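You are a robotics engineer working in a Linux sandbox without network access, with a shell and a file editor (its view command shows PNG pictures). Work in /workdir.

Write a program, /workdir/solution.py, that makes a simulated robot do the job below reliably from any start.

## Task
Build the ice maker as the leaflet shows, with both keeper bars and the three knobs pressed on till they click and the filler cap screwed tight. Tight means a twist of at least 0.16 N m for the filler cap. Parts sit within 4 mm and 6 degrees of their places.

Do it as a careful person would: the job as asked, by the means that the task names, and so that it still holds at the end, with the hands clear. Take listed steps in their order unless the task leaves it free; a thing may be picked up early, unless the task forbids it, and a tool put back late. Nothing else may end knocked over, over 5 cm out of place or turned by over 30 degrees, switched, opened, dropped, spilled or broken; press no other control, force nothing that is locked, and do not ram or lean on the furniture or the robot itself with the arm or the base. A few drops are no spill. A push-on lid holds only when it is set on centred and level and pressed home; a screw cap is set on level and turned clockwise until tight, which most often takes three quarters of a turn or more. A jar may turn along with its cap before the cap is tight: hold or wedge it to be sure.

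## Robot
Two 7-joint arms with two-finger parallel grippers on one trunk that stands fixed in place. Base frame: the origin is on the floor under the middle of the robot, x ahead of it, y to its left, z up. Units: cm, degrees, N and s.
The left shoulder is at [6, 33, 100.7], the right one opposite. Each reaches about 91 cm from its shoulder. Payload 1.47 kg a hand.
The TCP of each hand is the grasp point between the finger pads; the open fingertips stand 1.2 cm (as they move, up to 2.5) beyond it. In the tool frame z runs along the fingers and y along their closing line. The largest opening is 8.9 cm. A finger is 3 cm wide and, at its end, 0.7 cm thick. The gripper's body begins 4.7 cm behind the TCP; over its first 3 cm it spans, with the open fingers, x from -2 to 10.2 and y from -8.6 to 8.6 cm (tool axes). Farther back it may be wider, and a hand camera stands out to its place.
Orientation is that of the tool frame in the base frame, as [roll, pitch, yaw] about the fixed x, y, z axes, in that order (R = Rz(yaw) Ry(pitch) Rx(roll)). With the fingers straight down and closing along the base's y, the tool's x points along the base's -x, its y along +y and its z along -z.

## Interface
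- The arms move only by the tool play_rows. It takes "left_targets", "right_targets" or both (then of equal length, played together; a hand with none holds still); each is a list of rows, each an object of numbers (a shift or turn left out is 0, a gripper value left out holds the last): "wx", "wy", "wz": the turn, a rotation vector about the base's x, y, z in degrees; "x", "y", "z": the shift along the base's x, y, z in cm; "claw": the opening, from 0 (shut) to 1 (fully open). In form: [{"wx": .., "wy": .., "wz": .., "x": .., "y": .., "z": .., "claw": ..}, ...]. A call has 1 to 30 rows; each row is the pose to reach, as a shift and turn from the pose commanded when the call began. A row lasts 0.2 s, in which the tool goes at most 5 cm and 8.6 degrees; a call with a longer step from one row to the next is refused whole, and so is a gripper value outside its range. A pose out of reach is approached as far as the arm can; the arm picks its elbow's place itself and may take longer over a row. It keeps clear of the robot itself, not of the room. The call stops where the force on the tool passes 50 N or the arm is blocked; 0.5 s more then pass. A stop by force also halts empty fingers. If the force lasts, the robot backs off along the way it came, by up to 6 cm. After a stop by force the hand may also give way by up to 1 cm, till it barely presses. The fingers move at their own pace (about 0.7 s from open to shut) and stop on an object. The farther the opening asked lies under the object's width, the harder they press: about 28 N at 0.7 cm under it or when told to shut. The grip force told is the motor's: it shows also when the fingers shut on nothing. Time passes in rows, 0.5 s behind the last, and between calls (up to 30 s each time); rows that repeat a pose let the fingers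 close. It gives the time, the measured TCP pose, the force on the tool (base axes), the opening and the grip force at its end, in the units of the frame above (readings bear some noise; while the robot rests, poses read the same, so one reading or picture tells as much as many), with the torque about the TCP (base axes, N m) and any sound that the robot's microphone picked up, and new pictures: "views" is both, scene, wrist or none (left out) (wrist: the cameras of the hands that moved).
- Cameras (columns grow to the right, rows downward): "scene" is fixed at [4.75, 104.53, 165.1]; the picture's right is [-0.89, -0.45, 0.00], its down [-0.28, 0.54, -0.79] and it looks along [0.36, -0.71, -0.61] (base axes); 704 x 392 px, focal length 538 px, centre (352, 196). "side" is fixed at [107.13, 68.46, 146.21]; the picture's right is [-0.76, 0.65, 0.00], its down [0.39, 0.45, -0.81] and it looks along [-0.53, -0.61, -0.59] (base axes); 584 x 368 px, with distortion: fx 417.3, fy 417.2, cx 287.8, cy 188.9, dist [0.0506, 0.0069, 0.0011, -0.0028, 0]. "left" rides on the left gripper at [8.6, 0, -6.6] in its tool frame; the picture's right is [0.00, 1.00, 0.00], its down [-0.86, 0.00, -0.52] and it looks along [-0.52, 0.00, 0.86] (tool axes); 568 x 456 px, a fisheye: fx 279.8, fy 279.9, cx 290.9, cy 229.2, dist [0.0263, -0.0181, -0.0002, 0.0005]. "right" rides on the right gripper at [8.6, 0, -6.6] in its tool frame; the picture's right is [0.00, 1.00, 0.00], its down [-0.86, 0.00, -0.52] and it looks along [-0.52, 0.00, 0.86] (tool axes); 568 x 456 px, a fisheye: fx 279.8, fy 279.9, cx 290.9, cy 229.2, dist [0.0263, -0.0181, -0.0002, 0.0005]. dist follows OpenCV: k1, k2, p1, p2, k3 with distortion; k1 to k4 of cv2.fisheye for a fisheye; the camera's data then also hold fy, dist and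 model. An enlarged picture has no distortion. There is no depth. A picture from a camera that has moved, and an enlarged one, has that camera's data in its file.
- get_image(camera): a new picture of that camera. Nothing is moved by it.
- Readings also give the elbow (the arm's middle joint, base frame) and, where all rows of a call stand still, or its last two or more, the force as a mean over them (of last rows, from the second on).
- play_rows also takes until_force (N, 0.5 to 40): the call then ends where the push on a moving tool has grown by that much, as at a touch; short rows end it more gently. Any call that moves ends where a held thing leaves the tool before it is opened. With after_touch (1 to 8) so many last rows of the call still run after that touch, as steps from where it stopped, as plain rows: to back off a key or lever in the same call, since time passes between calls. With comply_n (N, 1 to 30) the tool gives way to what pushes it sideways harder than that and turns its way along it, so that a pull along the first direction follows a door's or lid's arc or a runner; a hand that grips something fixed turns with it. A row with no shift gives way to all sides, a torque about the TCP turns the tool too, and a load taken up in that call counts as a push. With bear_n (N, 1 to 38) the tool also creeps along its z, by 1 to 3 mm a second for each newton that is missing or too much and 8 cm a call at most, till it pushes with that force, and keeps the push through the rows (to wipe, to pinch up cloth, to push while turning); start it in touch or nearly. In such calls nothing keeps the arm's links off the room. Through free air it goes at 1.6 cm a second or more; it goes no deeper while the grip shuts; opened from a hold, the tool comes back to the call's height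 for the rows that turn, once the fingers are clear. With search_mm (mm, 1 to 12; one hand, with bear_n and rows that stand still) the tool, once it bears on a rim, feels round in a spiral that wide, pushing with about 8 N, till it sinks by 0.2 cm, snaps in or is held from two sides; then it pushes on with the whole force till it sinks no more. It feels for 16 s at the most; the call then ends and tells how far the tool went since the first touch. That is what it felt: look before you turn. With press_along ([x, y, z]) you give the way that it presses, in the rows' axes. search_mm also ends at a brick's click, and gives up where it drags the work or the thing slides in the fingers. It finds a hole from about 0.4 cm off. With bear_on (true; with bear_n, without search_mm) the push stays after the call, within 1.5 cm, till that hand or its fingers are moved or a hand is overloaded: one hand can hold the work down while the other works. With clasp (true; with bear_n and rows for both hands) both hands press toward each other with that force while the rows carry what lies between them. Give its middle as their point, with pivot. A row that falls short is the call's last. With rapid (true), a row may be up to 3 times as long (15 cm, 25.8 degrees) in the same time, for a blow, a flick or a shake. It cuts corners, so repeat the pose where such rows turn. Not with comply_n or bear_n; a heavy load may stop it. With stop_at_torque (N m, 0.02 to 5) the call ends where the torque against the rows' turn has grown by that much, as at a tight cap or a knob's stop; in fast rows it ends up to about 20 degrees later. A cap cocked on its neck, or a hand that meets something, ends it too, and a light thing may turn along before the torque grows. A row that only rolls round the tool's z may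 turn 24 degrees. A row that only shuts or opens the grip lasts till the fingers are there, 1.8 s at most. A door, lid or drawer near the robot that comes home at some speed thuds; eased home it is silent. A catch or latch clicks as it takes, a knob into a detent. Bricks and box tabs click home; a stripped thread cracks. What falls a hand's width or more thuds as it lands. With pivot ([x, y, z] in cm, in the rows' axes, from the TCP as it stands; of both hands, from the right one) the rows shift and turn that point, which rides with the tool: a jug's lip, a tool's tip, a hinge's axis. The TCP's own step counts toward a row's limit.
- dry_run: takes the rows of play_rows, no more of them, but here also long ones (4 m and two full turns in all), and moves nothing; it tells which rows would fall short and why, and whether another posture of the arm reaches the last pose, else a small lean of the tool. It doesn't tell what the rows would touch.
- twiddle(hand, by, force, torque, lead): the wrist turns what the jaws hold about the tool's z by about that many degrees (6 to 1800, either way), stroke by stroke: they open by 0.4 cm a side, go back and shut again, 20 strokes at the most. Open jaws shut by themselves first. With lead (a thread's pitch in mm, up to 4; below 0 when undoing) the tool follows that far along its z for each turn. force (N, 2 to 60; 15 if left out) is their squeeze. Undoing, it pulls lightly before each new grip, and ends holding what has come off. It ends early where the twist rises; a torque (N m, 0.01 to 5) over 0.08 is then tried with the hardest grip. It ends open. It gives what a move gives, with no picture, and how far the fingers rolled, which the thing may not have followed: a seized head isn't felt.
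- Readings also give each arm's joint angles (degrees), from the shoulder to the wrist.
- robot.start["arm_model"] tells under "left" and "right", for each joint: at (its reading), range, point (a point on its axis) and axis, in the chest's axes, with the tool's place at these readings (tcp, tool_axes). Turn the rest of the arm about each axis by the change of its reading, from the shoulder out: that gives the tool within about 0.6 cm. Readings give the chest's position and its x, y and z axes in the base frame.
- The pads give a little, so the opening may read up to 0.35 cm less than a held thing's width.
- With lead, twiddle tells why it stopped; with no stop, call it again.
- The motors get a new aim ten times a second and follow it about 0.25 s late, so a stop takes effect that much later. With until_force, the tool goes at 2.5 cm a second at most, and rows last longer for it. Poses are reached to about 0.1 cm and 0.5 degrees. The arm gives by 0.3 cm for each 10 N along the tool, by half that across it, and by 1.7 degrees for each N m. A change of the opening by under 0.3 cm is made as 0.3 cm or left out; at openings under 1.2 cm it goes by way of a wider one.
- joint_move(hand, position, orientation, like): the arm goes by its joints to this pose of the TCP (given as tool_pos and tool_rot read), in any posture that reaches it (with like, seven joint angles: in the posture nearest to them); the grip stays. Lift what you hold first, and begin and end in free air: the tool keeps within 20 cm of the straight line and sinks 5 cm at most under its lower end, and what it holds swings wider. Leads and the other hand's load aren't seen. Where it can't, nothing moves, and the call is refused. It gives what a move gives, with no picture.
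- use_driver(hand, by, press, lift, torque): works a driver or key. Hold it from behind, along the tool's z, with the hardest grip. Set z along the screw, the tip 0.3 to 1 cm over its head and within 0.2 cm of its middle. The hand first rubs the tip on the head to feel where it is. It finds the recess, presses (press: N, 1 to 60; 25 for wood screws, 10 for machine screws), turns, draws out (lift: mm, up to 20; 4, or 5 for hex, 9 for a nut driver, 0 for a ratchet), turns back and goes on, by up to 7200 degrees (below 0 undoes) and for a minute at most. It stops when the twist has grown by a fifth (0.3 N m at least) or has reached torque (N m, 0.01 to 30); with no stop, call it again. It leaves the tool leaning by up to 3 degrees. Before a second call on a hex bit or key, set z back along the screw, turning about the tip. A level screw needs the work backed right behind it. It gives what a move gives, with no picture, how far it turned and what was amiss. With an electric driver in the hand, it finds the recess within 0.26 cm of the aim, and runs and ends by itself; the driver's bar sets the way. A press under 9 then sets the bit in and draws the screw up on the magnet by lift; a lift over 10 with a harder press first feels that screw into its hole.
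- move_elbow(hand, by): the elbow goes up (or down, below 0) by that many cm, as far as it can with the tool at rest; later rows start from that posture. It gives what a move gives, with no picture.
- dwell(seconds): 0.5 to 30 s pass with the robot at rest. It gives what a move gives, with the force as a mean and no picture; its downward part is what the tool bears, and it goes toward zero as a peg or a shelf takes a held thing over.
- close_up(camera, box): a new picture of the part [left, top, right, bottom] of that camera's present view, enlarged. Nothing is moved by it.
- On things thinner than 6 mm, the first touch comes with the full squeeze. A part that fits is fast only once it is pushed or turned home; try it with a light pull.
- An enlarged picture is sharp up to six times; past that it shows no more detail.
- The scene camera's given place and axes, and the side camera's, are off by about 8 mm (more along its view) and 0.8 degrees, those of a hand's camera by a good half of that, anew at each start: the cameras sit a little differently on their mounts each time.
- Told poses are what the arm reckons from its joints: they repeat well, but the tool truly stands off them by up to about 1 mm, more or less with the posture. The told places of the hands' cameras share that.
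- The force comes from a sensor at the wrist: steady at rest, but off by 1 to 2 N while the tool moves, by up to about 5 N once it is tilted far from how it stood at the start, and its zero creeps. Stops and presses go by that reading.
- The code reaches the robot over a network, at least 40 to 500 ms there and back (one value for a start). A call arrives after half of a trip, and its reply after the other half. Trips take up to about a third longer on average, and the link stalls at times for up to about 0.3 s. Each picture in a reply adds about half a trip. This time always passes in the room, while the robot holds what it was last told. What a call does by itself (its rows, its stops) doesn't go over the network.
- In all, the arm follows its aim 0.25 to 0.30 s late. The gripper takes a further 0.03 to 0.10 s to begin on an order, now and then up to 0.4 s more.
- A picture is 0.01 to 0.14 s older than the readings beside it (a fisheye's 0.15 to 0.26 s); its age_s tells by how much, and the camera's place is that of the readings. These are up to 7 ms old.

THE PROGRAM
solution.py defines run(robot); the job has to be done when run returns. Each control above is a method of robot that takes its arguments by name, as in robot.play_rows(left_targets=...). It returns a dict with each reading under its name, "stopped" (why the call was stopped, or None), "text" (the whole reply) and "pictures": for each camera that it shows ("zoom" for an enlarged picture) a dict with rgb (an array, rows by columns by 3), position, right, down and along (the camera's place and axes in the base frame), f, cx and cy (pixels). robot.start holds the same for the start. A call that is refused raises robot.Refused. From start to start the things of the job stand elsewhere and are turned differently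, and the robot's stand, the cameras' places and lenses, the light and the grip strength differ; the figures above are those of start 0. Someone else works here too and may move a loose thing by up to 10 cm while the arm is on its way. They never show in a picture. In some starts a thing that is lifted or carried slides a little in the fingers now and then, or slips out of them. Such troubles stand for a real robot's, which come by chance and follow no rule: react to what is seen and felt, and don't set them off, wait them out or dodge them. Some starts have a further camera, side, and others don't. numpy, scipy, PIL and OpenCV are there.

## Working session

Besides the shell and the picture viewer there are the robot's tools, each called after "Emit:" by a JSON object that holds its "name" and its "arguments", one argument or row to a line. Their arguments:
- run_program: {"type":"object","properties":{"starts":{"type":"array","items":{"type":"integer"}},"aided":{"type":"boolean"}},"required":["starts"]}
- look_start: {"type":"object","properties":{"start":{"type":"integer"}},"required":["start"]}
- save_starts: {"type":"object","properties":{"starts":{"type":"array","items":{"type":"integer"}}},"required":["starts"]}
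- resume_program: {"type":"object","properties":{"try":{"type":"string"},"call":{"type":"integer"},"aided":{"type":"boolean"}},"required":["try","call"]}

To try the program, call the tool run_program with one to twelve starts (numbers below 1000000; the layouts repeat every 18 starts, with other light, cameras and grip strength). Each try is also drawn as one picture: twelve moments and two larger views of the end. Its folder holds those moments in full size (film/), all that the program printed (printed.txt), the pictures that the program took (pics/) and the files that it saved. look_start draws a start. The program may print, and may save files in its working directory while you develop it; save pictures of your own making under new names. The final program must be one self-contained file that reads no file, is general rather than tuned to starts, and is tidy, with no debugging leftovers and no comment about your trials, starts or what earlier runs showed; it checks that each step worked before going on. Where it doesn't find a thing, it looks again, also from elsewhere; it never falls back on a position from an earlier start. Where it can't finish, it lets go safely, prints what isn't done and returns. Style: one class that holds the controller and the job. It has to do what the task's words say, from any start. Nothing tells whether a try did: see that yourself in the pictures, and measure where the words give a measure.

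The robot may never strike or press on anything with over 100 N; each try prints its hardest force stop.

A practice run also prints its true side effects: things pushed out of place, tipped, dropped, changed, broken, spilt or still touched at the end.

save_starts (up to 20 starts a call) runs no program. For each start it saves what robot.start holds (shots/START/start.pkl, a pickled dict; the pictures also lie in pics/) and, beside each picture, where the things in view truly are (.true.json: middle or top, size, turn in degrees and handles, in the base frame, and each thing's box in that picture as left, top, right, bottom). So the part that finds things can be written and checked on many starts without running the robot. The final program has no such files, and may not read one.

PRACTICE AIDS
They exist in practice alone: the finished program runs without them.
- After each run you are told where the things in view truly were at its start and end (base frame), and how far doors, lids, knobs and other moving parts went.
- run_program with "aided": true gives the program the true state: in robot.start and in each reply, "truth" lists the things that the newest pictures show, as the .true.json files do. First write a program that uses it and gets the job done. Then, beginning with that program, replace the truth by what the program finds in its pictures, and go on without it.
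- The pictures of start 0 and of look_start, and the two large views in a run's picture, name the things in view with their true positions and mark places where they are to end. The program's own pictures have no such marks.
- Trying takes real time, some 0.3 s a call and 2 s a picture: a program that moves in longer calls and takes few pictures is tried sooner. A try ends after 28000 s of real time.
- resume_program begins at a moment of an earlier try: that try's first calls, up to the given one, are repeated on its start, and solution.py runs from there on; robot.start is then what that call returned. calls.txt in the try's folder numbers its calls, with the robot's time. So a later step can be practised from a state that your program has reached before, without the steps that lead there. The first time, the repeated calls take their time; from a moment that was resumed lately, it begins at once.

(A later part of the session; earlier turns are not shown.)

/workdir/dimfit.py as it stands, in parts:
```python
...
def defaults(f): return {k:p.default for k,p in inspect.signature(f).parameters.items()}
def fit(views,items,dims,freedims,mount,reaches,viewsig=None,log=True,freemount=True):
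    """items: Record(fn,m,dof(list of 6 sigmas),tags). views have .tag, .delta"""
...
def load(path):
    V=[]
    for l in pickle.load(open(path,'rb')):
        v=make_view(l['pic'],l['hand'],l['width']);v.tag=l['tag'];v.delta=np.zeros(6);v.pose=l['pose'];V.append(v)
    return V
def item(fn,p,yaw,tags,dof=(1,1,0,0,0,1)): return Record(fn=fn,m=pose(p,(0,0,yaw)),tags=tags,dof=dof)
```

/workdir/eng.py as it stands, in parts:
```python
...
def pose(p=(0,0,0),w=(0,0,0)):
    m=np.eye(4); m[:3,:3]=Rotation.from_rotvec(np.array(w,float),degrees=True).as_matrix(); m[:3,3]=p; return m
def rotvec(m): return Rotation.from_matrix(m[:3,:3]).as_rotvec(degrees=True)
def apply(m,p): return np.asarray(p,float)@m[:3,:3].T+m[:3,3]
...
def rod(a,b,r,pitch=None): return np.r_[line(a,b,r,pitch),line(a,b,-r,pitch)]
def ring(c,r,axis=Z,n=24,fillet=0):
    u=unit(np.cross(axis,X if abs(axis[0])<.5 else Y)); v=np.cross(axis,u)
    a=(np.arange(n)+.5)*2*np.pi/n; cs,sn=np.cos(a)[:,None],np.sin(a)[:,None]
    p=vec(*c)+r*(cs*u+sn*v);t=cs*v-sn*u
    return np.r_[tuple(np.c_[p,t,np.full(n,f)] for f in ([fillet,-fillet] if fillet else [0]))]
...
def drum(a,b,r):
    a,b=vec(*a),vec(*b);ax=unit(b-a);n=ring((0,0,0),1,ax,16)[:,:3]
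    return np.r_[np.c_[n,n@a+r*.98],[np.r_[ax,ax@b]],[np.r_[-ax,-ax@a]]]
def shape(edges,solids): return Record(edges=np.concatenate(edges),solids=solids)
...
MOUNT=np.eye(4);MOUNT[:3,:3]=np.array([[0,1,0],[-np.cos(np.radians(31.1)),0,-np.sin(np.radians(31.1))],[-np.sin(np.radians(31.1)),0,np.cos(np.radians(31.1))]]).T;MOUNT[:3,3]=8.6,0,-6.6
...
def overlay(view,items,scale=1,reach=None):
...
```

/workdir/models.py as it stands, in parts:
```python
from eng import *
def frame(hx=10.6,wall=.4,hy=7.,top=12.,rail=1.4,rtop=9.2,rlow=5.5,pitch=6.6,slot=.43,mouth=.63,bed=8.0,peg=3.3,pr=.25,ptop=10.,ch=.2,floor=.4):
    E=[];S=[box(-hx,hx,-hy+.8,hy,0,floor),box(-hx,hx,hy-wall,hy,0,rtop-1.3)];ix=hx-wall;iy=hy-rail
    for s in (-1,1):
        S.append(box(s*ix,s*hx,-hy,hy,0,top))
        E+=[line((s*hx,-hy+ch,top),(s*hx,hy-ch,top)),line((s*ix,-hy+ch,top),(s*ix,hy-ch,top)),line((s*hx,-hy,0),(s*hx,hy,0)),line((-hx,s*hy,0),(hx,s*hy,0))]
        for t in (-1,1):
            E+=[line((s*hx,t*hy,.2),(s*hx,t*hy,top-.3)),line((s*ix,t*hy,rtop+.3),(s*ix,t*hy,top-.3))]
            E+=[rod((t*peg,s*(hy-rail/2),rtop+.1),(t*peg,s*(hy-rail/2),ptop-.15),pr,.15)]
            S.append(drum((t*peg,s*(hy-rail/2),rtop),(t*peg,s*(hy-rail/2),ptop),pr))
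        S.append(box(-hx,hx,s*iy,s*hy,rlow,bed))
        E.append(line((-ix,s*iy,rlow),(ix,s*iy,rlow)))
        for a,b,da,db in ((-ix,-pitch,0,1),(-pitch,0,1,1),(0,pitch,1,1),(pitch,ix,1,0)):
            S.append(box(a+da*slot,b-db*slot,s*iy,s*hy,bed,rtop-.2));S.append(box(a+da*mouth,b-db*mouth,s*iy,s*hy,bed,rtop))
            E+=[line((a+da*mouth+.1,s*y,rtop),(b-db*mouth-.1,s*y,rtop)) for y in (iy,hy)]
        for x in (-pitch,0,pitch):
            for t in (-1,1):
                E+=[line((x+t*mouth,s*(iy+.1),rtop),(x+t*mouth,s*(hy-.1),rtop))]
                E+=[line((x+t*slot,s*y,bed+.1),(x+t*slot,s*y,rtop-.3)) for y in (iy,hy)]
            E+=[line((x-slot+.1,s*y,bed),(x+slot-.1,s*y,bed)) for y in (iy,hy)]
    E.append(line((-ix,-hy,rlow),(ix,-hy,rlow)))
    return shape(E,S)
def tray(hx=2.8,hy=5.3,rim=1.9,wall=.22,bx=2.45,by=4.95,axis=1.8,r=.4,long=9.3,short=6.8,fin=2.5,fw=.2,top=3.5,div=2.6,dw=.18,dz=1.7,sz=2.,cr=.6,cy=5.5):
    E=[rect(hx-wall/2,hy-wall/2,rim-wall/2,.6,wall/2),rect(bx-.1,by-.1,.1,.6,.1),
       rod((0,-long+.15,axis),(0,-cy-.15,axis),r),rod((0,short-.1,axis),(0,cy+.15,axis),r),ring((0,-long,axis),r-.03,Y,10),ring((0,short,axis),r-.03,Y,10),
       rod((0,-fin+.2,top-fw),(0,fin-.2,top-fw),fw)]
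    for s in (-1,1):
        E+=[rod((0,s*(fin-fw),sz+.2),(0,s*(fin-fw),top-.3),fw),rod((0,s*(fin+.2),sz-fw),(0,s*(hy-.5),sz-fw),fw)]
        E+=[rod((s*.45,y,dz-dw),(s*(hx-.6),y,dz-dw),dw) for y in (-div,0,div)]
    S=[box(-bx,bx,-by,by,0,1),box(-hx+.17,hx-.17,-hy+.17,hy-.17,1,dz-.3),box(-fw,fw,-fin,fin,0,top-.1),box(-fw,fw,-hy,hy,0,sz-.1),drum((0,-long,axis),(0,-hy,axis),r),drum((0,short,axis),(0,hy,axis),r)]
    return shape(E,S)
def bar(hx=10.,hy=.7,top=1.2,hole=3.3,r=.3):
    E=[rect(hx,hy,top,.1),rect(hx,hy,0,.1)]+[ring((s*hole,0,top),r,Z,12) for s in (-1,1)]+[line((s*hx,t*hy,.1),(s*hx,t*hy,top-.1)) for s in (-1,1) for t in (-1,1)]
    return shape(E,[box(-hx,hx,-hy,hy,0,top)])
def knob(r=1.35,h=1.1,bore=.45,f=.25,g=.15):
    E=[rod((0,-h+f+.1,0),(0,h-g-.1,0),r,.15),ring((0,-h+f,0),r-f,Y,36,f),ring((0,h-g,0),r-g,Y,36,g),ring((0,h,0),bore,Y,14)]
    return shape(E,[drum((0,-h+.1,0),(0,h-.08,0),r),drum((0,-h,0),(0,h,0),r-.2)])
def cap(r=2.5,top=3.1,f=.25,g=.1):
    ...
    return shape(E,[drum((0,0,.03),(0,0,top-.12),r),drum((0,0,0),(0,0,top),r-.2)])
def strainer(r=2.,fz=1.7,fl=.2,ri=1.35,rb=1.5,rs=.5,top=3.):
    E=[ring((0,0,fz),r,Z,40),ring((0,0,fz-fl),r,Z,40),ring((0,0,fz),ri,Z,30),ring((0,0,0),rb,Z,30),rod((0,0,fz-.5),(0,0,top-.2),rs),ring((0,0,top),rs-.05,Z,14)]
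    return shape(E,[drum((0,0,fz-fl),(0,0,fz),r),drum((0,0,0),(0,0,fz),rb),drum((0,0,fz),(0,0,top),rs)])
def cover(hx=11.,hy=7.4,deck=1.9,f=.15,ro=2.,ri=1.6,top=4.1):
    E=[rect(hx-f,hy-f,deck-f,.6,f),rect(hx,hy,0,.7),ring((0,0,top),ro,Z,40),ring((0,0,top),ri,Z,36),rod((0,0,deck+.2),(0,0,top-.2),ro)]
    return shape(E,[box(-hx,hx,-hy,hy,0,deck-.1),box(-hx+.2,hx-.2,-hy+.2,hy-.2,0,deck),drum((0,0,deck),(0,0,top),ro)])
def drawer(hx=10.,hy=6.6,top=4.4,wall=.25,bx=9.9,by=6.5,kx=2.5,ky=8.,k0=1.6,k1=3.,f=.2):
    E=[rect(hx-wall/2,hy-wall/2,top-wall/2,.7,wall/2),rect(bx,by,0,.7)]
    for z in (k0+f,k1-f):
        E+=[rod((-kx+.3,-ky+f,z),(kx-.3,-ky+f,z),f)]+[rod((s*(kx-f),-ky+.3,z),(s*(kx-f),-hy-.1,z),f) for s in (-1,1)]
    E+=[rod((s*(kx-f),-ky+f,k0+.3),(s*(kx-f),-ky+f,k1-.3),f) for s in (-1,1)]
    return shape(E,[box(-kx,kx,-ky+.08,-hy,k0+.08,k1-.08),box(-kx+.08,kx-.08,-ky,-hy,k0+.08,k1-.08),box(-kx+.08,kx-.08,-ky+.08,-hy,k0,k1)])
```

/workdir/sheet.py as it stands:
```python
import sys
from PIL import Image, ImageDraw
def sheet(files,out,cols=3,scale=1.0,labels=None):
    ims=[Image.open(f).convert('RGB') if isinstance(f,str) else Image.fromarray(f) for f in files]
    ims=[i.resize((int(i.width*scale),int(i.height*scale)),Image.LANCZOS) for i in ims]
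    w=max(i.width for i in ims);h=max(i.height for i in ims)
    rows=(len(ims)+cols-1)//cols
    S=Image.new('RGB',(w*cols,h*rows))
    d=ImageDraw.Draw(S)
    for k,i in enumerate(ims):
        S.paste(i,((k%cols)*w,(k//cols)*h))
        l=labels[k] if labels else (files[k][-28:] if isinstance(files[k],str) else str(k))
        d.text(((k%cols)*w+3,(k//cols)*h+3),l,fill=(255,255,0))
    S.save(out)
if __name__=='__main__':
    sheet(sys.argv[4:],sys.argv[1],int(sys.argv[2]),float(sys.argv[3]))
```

Emit:
{"name": "run_program", "arguments": {
  "starts": [1],
  "aided": true
}}

```text
start 1: the program ran to its end; ended at 51 s after 57 calls; force stops 0; side effects: none; picture: runs/006_start1/film.png
truly, at the start (base frame, cm): ice maker frame middle [51.2, 10.7, 80.0], turned -25.0 degrees; ice drawer middle [41.3, 43.6, 77.0], turned 98.0 degrees; ice tray middle [58.1, -9.2, 76.5], turned -90.0 degrees; ice tray middle [58.1, -18.0, 76.5], turned -90.0 degrees; ice tray middle [58.2, -26.8, 76.5], turned -90.0 degrees; ice maker cover middle [59.6, 35.6, 76.8], turned -95.0 degrees; water strainer middle [36.5, -23.0, 76.3], turned -90.0 degrees; keeper bar middle [46.6, -18.0, 75.4], turned -90.0 degrees; keeper bar middle [42.4, -18.0, 75.4], turned -90.0 degrees; twist knob middle [36.2, -6.2, 76.2], turned -90.0 degrees; twist knob middle [36.2, -11.8, 76.2], turned -90.0 degrees; twist knob middle [36.2, -17.4, 76.2], turned -90.0 degrees; filler cap middle [35.0, -29.8, 76.3], turned -170.0 degrees; ice maker parts board middle [50.0, -18.0, 74.5], turned -90.0 degrees; ice maker leaflet middle [83.5, 14.9, 87.3], turned -95.0 degrees; ice maker top board middle [50.7, 36.4, 74.4], turned -95.0 degrees
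truly, at the end (base frame, cm): ice maker frame middle [51.2, 10.7, 80.0], turned -25.0 degrees; ice drawer middle [41.3, 43.6, 77.0], turned 98.0 degrees; ice tray middle [58.1, -9.2, 76.5], turned -90.0 degrees; ice tray middle [58.1, -18.0, 76.5], turned -90.0 degrees; ice tray middle [58.2, -26.8, 76.5], turned -90.0 degrees; ice maker cover middle [59.6, 35.6, 76.8], turned -95.0 degrees; water strainer middle [36.5, -23.0, 76.3], turned -90.0 degrees; keeper bar middle [46.6, -18.0, 75.4], turned -90.0 degrees; keeper bar middle [42.4, -18.0, 75.4], turned -90.0 degrees; twist knob middle [36.2, -6.2, 76.2], turned -90.0 degrees; twist knob middle [36.2, -11.8, 76.2], turned -90.0 degrees; twist knob middle [36.2, -17.4, 76.2], turned -90.0 degrees; filler cap middle [35.0, -29.8, 76.3], turned -170.0 degrees; ice maker top board middle [50.7, 36.4, 74.4], turned -95.0 degrees; ice maker leaflet middle [83.5, 14.9, 87.3], turned -95.0 degrees; ice maker parts board middle [50.0, -18.0, 74.5], turned -90.0 degrees
t: 4.1
left_tool_pos: [49.94, 9.65, 103.47]
left_tool_rot: [180.0, 0.0, -179.9]
left_contact_force: [-0.1, 0.1, 0.1]
left_torque: [0.0, -0.01, 0.0]
left_gripper_width: 8.88
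left_grasp_force: 0.2
left_joint angles: [12.2, 3.7, 16.3, 101.5, -1.1, 74.9, -151.1]
left_elbow: [12.5, 30.1, 129.58]
right_tool_pos: [42.3, -18.01, 86.48]
right_tool_rot: [-179.9, -20.9, -0.1]
right_contact_force: [0.4, 0.0, -0.3]
right_torque: [0.01, 0.02, -0.01]
right_gripper_width: 8.88
right_grasp_force: 0.1
right_joint angles: [-38.4, -35.1, 71.6, 154.9, 51.4, 27.7, -9.4]
right_elbow: [-3.09, -19.48, 125.59]
chest position: [0.01, 0.0, 100.7]
chest axes: [[1.0, 0.0, 0.0], [0.0, 1.0, 0.0], [0.0, 0.0, 1.0]]
t: 47.8
left_tool_pos: [45.02, 34.98, 105.02]
left_tool_rot: [-180.0, -0.2, 0.2]
left_contact_force: [0.0, 0.1, -0.1]
left_torque: [-0.01, 0.0, 0.0]
left_gripper_width: 8.88
left_grasp_force: 0.0
left_joint angles: [-1.1, -17.3, -1.6, 121.0, -0.5, 76.2, -2.3]
left_elbow: [2.3, 33.1, 130.19]
right_tool_pos: [42.51, -17.79, 86.47]
right_tool_rot: [-180.0, -21.0, 0.6]
right_contact_force: [-0.1, 0.2, -0.2]
right_torque: [-0.03, -0.04, -0.01]
right_gripper_width: 8.88
right_grasp_force: 0.1
right_joint angles: [-37.9, -33.3, 71.1, 154.8, 49.3, 26.3, -8.4]
right_elbow: [-2.51, -20.11, 126.11]
chest position: [0.01, 0.0, 100.7]
chest axes: [[1.0, 0.0, 0.0], [0.0, 1.0, 0.0], [0.0, 0.0, 1.0]]
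t: 51.1
left_tool_pos: [45.04, 34.97, 105.03]
left_tool_rot: [-180.0, -0.2, 0.1]
left_contact_force: [-0.1, 0.1, 0.1]
left_torque: [-0.02, -0.01, 0.0]
left_gripper_width: 8.88
left_grasp_force: 0.0
left_joint angles: [-1.1, -17.3, -1.6, 120.9, -0.5, 76.2, -2.4]
left_elbow: [2.3, 33.1, 130.19]
right_tool_pos: [55.02, 5.01, 100.04]
right_tool_rot: [-179.8, 0.2, -89.9]
right_contact_force: [-0.2, 0.2, 0.2]
right_torque: [-0.03, -0.05, -0.01]
right_gripper_width: 8.88
right_grasp_force: 0.0
right_joint angles: [-110.7, -39.2, 129.0, 69.3, 29.6, 84.2, 112.3]
right_elbow: [17.3, -14.69, 121.33]
chest position: [0.01, 0.0, 100.7]
chest axes: [[1.0, 0.0, 0.0], [0.0, 1.0, 0.0], [0.0, 0.0, 1.0]]
```

```bash
cd /workdir; grep -E "^t:|joint angles|right_tool" runs/006_start1/printed.txt; cat > f2.py <<'E'
from dimfit import *
np.set_printoptions(suppress=True,precision=3,linewidth=190)
L=pickle.load(open('runs/006_start1/log.pkl','rb'))
V=load('runs/006_start1/log.pkl')
dims={f.__name__:defaults(f) for f in (frame,tray,bar,knob,cap,strainer,cover,drawer)}
dims['bar'].update(top=1.2,r=.33)
mount={'right':np.array([0.15,0.124,0.039,0.374,0.105,-0.364])}
I=[item(bar,(x,-17.9,74.8),-90,['bar']) for x in (42.5,46.7)]
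fit(V,I,dims,{},mount,[8,6,5,4,3,3],freemount=False)
fit(V,I,dims,{},mount,[4,3,3,2,2],(.03,.03),freemount=False)
M=pose(mount['right'][:3],mount['right'][3:])
C=vec(44.6,-17.9,76)
out=[]
for v,l in zip(V,L):
    true=v.cam@inv(M)@inv(MOUNT)
    T=pose(v.pose[0]);T[:3,:3]=v.pose[1];Cm=pose(l['cmd'][0]);Cm[:3,:3]=l['cmd'][1]
    row=[]
    for A in (Cm,T,v.told@inv(MOUNT)):
        D=A@inv(true); row+=[*(apply(D,C)-C)[:2],rotvec(D)[2]]
    out.append(row);print(np.array(row),(v.told@inv(MOUNT))[:3,3]-Cm[:3,3],rotvec(v.told@inv(MOUNT)@inv(Cm)))
print(np.std(out,0))
E
python3 f2.py
```

```text
t: 4.1
left_joint angles: [12.2, 3.7, 16.3, 101.5, -1.1, 74.9, -151.1]
right_tool_pos: [42.3, -18.01, 86.48]
right_tool_rot: [-179.9, -20.9, -0.1]
right_joint angles: [-38.4, -35.1, 71.6, 154.9, 51.4, 27.7, -9.4]
t: 47.8
left_joint angles: [-1.1, -17.3, -1.6, 121.0, -0.5, 76.2, -2.3]
right_tool_pos: [42.51, -17.79, 86.47]
right_tool_rot: [-180.0, -21.0, 0.6]
right_joint angles: [-37.9, -33.3, 71.1, 154.8, 49.3, 26.3, -8.4]
t: 51.1
left_joint angles: [-1.1, -17.3, -1.6, 120.9, -0.5, 76.2, -2.4]
right_tool_pos: [55.02, 5.01, 100.04]
right_tool_rot: [-179.8, 0.2, -89.9]
right_joint angles: [-110.7, -39.2, 129.0, 69.3, 29.6, 84.2, 112.3]
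n 14737 med 0.3 {'right': array([ 0.15 ,  0.124,  0.039,  0.374,  0.105, -0.364])}
   bar [ 42.517 -17.862  74.8  ] [  0.     0.   -89.88]
   bar [ 46.731 -17.855  74.8  ] [  0.     0.   -89.85]
n 14695 med 0.215 {'right': array([ 0.15 ,  0.124,  0.039,  0.374,  0.105, -0.364])}
   bar [ 42.536 -17.865  74.8  ] [  0.     0.   -89.88]
   bar [ 46.736 -17.856  74.8  ] [  0.     0.   -89.85]
[-0.088 -0.13   0.131 -0.096 -0.119 -0.033 -0.002 -0.014 -0.011] [0.092 0.102 0.087] [ 0.109  0.031 -0.142]
[-0.086 -0.129  0.132 -0.094 -0.128 -0.032 -0.    -0.014 -0.01 ] [0.092 0.101 0.087] [ 0.106  0.031 -0.142]
[-0.038 -0.128  0.133 -0.095 -0.127 -0.032 -0.001 -0.013 -0.01 ] [0.042 0.101 0.087] [ 0.106  0.031 -0.142]
[-0.076 -0.188  0.135 -0.094 -0.146 -0.03  -0.007  0.018  0.012] [0.078 0.185 0.079] [ 0.139  0.054 -0.122]
[-0.074 -0.098  0.136 -0.082 -0.126 -0.028 -0.002  0.011 -0.001] [0.08  0.092 0.068] [ 0.115  0.043 -0.137]
[-0.027 -0.096  0.135 -0.084 -0.125 -0.029 -0.002  0.009 -0.001] [0.031 0.091 0.078] [ 0.106  0.037 -0.137]
[-0.114 -0.099  0.147 -0.102 -0.108 -0.017  0.015 -0.015  0.002] [0.139 0.065 0.079] [ 0.129  0.051 -0.144]
[-0.06  -0.128  0.128 -0.098 -0.107 -0.036 -0.008 -0.031 -0.003] [0.06  0.081 0.088] [ 0.113  0.042 -0.131]
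[-0.059 -0.081  0.128 -0.097 -0.11  -0.036 -0.009 -0.032 -0.004] [0.059 0.032 0.089] [ 0.118  0.048 -0.132]
[-0.09  -0.17   0.156 -0.099 -0.129 -0.008  0.005  0.011 -0.002] [0.102 0.165 0.067] [ 0.119  0.031 -0.158]
[-0.089 -0.165  0.303 -0.098 -0.139 -0.012  0.006  0.011 -0.002] [0.102 0.165 0.067] [ 0.119  0.031 -0.305]
[-0.084 -0.174 -0.048 -0.102 -0.136 -0.013  0.008  0.005 -0.004] [0.1   0.155 0.068] [0.12  0.044 0.045]
[-0.087 -0.168  0.103 -0.096 -0.135 -0.011  0.006  0.006 -0.005] [0.101 0.155 0.068] [ 0.119  0.038 -0.108]
[-0.059 -0.099  0.309 -0.088 -0.139  0.009 -0.007 -0.009  0.004] [0.054 0.1   0.04 ] [-0.002  0.012 -0.305]
[-0.054 -0.143  0.111 -0.072 -0.11  -0.004 -0.002 -0.012 -0.   ] [0.066 0.115 0.021] [ 0.114  0.072 -0.111]
[-0.189 -0.135  0.081 -0.119 -0.128 -0.022 -0.018  0.031  0.001] [0.117 0.178 0.066] [-0.059 -0.315 -0.08 ]
[-0.124 -0.099  0.069 -0.106 -0.1    0.019 -0.001  0.001 -0.008] [0.094 0.108 0.028] [-0.033 -0.164 -0.078]
[-0.045 -0.137 -0.067 -0.11  -0.104  0.003  0.003 -0.004  0.005] [0.069 0.098 0.075] [0.166 0.116 0.073]
[-0.111 -0.099 -0.052 -0.08  -0.118 -0.002 -0.042  0.024  0.003] [0.063 0.121 0.041] [ 0.004 -0.033  0.055]
[-0.113 -0.1    0.206 -0.097 -0.136  0.047 -0.006 -0.002  0.01 ] [0.096 0.132 0.047] [-0.155 -0.089 -0.195]
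[-0.096 -0.144 -0.024 -0.064 -0.122  0.026 -0.002 -0.005  0.004] [0.112 0.125 0.033] [0.073 0.095 0.029]
[-0.078 -0.14  -0.08  -0.096 -0.131 -0.027 -0.016  0.007  0.001] [0.058 0.107 0.07 ] [ 0.215 -0.023  0.081]
[-0.087 -0.069 -0.034 -0.115 -0.126 -0.02  -0.005  0.006 -0.   ] [0.085 0.084 0.045] [-0.053  0.013  0.034]
[-0.105 -0.094  0.169 -0.078 -0.134 -0.002 -0.009  0.014  0.006] [0.039 0.115 0.015] [ 0.007 -0.318 -0.163]
[-0.072 -0.112 -0.012 -0.109 -0.129  0.002 -0.01  -0.023  0.007] [0.065 0.096 0.015] [-0.045  0.016  0.019]
[-0.075 -0.127 -0.067 -0.076 -0.125  0.03   0.002  0.006 -0.002] [0.111 0.14  0.001] [-0.054  0.176  0.064]
[-0.077 -0.153 -0.089 -0.096 -0.128  0.061  0.004  0.003  0.008] [0.063 0.144 0.114] [ 0.049 -0.096  0.097]
[0.031 0.03  0.109 0.013 0.011 0.025 0.011 0.015 0.006]
```

```bash
cd /workdir; cat > f3.py <<'E'
from dimfit import *
import copy
np.set_printoptions(suppress=True,precision=3,linewidth=190)
V,I,dims,mount=pickle.load(open('fit1.pkl','rb'))
V=[v for v in V if v.tag in('frame','cover','drawer')];I=I[:3]
for n in ('frame','cover','drawer'):
    for k in dims[n]: dims[n][k]/=1.015
dims['frame'].update(hx=10.6,hy=7,top=12);dims['cover'].update(hx=11,hy=7.4,top=4.1);dims['drawer'].update(hx=10,top=4.4)
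for it in I: it.dof=(1,1,1,0,0,1)
fixed={'frame':('hx','hy','top','ch','floor'),'cover':('hx','hy','top'),'drawer':('hx','top')}
fd={n:[k for k in dims[n] if k not in fixed[n]] for n in fixed}
for mode in ('cam','tool'):
  for fs in (0.985,1,1.015):
    V2,I2,d2,m2=copy.deepcopy((V,I,dims,mount))
    for v in V2:
        v.delta[:]=0;v.f*=fs
        if mode=='tool':
            T=pose(v.pose[0]);T[:3,:3]=v.pose[1];v.told=T@MOUNT
    print(mode,fs)
    fit(V2,I2,d2,{},m2,[8,6,5,4],log=False)
    fit(V2,I2,d2,fd,m2,[4,4,3,3,3],log=False)
    fit(V2,I2,d2,{},m2,[3])
    fit(V2,I2,d2,{},m2,[3,3,3],(.05,.002),log=False)
    print('  view deltas',np.std([v.delta[:3] for v in V2],0))
E
time python3 f3.py
```

```text
cam 0.985
n 17374 med 0.545 {'left': array([-0.001,  0.206, -0.082,  0.112,  0.379, -0.157]), 'right': array([ 0.153,  0.124,  0.039,  0.374,  0.105, -0.364])}
   frame [51.332 10.693 74.098] [  0.     0.   -25.13]
   cover [59.766 35.688 74.679] [ -0.    -0.   -94.65]
   drawer [40.701 43.474 74.883] [ 0.    0.   98.07]
  view deltas [0.035 0.035 0.055]
cam 1
n 15215 med 0.493 {'left': array([-0.098,  0.195, -0.392,  0.096,  0.582, -0.473]), 'right': array([ 0.153,  0.124,  0.039,  0.374,  0.105, -0.364])}
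   frame [51.332 10.693 74.056] [  0.     0.   -24.77]
   cover [59.757 35.682 74.708] [ -0.    -0.   -94.22]
   drawer [40.702 43.47  74.867] [ 0.    0.   98.44]
  view deltas [0.034 0.036 0.053]
cam 1.015
n 15404 med 0.515 {'left': array([-0.091,  0.222, -0.784,  0.142,  0.564, -0.494]), 'right': array([ 0.153,  0.124,  0.039,  0.374,  0.105, -0.364])}
   frame [51.331 10.695 74.074] [  0.     0.   -24.73]
   cover [59.755 35.68  74.709] [ -0.    -0.   -94.26]
   drawer [40.703 43.452 74.858] [ 0.    0.   98.43]
  view deltas [0.035 0.041 0.05 ]
tool 0.985
n 17381 med 0.629 {'left': array([ 0.033,  0.199, -0.16 ,  0.124,  0.313, -0.153]), 'right': array([ 0.153,  0.124,  0.039,  0.374,  0.105, -0.364])}
   frame [51.234 10.72  74.079] [  0.     0.   -25.08]
   cover [59.621 35.696 74.634] [ -0.    -0.   -94.61]
   drawer [40.635 43.53  74.874] [ 0.    0.   97.98]
  view deltas [0.019 0.025 0.041]
tool 1
n 15729 med 0.399 {'left': array([-0.036,  0.165, -0.44 ,  0.063,  0.462, -0.322]), 'right': array([ 0.153,  0.124,  0.039,  0.374,  0.105, -0.364])}
   frame [51.202 10.738 74.023] [  0.     0.   -24.89]
   cover [59.618 35.687 74.679] [ -0.    -0.   -94.41]
   drawer [40.592 43.526 74.819] [ 0.    0.   98.21]
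  view deltas [0.022 0.019 0.036]
tool 1.015
n 15715 med 0.441 {'left': array([-0.009,  0.193, -0.828,  0.109,  0.405, -0.253]), 'right': array([ 0.153,  0.124,  0.039,  0.374,  0.105, -0.364])}
   frame [51.202 10.739 74.045] [  0.     0.   -24.96]
   cover [59.617 35.689 74.677] [ -0.    -0.   -94.51]
   drawer [40.589 43.521 74.8  ] [ 0.    0.   98.11]
  view deltas [0.025 0.02  0.044]
real	0m18.737s
user	0m18.396s
sys	0m0.464s
```

```bash
cd /workdir; python3 - <<'E'
import re
s=open('dimfit.py').read()
s=s.replace("v.pose=l['pose'];V.append(v)","v.pose=l['pose'];T=pose(v.pose[0]);T[:3,:3]=v.pose[1];v.told=T@MOUNT;V.append(v)")
open('dimfit.py','w').write(s)
s=open('models.py').read()
s=s.replace("def tray(hx=2.8,hy=5.3,rim=1.9,wall=.22,bx=2.45,by=4.95,axis=1.8,r=.4,long=9.3,short=6.8,fin=2.5,fw=.2,top=3.5,div=2.6,dw=.18,dz=1.7,sz=2.,cr=.6,cy=5.5)","def tray(hx=2.8,hy=5.3,rim=2.1,wall=.2,bx=2.5,by=4.95,axis=1.7,r=.4,long=9.15,short=6.95,fin=2.5,fw=.2,top=3.5,div=2.63,dw=.15,dz=1.9,sz=2.1,cr=.6,cy=5.5)")
s=s.replace("""def knob(r=1.35,h=1.1,bore=.45,f=.25,g=.15):
    E=[rod((0,-h+f+.1,0),(0,h-g-.1,0),r,.15),ring((0,-h+f,0),r-f,Y,36,f),ring((0,h-g,0),r-g,Y,36,g),ring((0,h,0),bore,Y,14)]
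    return shape(E,[drum((0,-h+.1,0),(0,h-.08,0),r),drum((0,-h,0),(0,h,0),r-.2)])""","""def knob(r=1.35,h=1.1,bore=.6,f=.2,g=.1):
    E=[rod((0,-h+.3,0),(0,h-.2,0),r,.15),ring((0,-h+f,0),r,Y,36),ring((0,-h,0),r-f,Y,36),ring((0,h,0),r-g,Y,36),ring((0,h,0),bore,Y,14)]
    return shape(E,[drum((0,-h+f,0),(0,h-g,0),r),drum((0,-h,0),(0,h,0),r-f)])""")
s=s.replace("rtop=9.2,rlow=5.5,pitch=6.6,slot=.43,mouth=.63","rtop=9.2,rlow=5.4,pitch=6.6,slot=.43,mouth=.63").replace("pr=.25","pr=.3").replace("hole=3.3,r=.3)","hole=3.3,r=.33)")
s=s.replace("fz=1.7,fl=.2,ri=1.35,rb=1.5","fz=1.75,fl=.15,ri=1.35,rb=1.45").replace("deck=1.9,f=.15,ro=2.,ri=1.6","deck=2.1,f=.3,ro=2.05,ri=1.65")
s=s.replace("kx=2.5,ky=8.,k0=1.6,k1=3.,f=.2","kx=2.5,ky=8.,k0=1.4,k1=3.1,f=.15")
open('models.py','w').write(s)
E
cat > f1.py <<'E'
from dimfit import *
np.set_printoptions(suppress=True,precision=3,linewidth=190)
V=load('runs/005_start1/log.pkl')
dims={f.__name__:defaults(f) for f in (frame,tray,bar,knob,cap,strainer,cover,drawer)}
mount={'left':np.array([-0.0,  0.17, -0.44 ,  0.08,  0.4, -0.25]),'right':np.array([0.15,0.124,0.039,0.374,0.105,-0.2])}
R=(1,1,0,0,0,0)
I=[item(frame,(51.2,10.7,74),-25,['frame']),item(cover,(59.6,35.65,74.8),-94.6,['cover']),item(drawer,(40.6,43.5,74.8),98,['drawer'])]
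I+=[item(tray,(59.25,y,74.8),-90,['tray']) for y in (-9.2,-18,-26.8)]+[item(bar,(x,-18,74.8),-90,['bar','knob']) for x in (42.4,46.6)]
I+=[item(knob,(36.2,y,76.17),-90,['knob'],(1,1,1,0,0,0)) for y in (-6.2,-11.8,-17.4)]+[item(cap,(35,-29.8,74.8),0,['cap'],R),item(strainer,(36.5,-23,74.8),0,['cap'],R)]
keep=[it.dof for it in I]
for it in I: it.dof=(0,)*6
fit(V,I,dims,{},mount,[10,8,8,6,6],log=False)
for it,k in zip(I,keep): it.dof=k
fit(V,I,dims,{},mount,[6,6,5,5],(.01,.01),log=False)
fixed={'frame':('hx','hy','top'),'cover':('hx','hy'),'drawer':('hx',),'bar':('hx','top'),'tray':('top',)}
fd={n:[k for k in dims[n] if k not in('ch','floor','cr','cy')+fixed.get(n,())] for n in dims}
fit(V,I,dims,fd,mount,[6,5,5,5,4,4,4,3,3,3,3,2,2],(.004,.004))
print(np.std([v.delta for v in V],0))
pickle.dump((V,I,dims,mount),open('fit1.pkl','wb'))
idx=[23,27,25,35,38,37]
sheet([overlay(V[k],[(it.fn(**dims[it.fn.__name__]),it.m) for it in I if V[k].tag in it.tags],2)[268:868,268:868] for k in idx],'v/a.png',3,1)
E
time python3 f1.py
```

```text
n 27723 med 0.31 {'left': array([ 0.022,  0.148, -0.414,  0.045,  0.345, -0.224]), 'right': array([ 0.17 ,  0.118,  0.067,  0.345,  0.073, -0.244])}
   frame [51.204 10.74  74.   ] [  0.     0.   -25.02]
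   cover [59.62  35.688 74.8  ] [ -0.    -0.   -94.54]
   drawer [40.588 43.54  74.8  ] [ 0.    0.   98.07]
   tray [59.313 -9.172 74.8  ] [  0.     0.   -89.93]
   tray [ 59.322 -17.982  74.8  ] [  0.     0.   -89.95]
   tray [ 59.329 -26.799  74.8  ] [  0.     0.   -89.96]
   bar [ 42.437 -17.992  74.8  ] [  0.     0.   -89.95]
   bar [ 46.636 -17.988  74.8  ] [  0.     0.   -89.95]
   knob [36.216 -6.192 76.148] [  0.   0. -90.]
   knob [ 36.222 -11.796  76.138] [  0.   0. -90.]
   knob [ 36.227 -17.389  76.136] [  0.   0. -90.]
   cap [ 35.017 -29.797  74.8  ] [0. 0. 0.]
   strainer [ 36.515 -22.983  74.8  ] [0. 0. 0.]
   frame {'wall': 0.417, 'rail': 1.418, 'rtop': 9.215, 'rlow': 5.411, 'pitch': 6.596, 'slot': 0.429, 'mouth': 0.676, 'bed': 8.019, 'peg': 3.294, 'pr': 0.284, 'ptop': 10.0}
   tray {'hx': 2.792, 'hy': 5.292, 'rim': 2.18, 'wall': 0.15, 'bx': 2.507, 'by': 4.899, 'axis': 1.75, 'r': 0.401, 'long': 9.138, 'short': 6.928, 'fin': 2.513, 'fw': 0.159, 'div': 2.609, 'dw': 0.12, 'dz': 2.064, 'sz': 2.158}
   bar {'hy': 0.705, 'hole': 3.304, 'r': 0.332}
   knob {'r': 1.393, 'h': 1.1, 'bore': 0.614, 'f': 0.199, 'g': 0.02}
   cap {'r': 2.508, 'top': 3.019, 'f': 0.229, 'g': 0.001}
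   strainer {'r': 1.961, 'fz': 1.758, 'fl': 0.191, 'ri': 1.357, 'rb': 1.399, 'rs': 0.504, 'top': 3.024}
   cover {'deck': 2.058, 'f': 0.295, 'ro': 2.089, 'ri': 1.664, 'top': 3.931}
   drawer {'hy': 6.581, 'top': 4.374, 'wall': 0.241, 'bx': 9.931, 'by': 6.503, 'kx': 2.456, 'ky': 7.956, 'k0': 1.396, 'k1': 3.092, 'f': 0.092}
[0.006 0.007 0.003 0.003 0.003 0.001]
real	0m18.919s
user	0m18.455s
sys	0m0.570s
```

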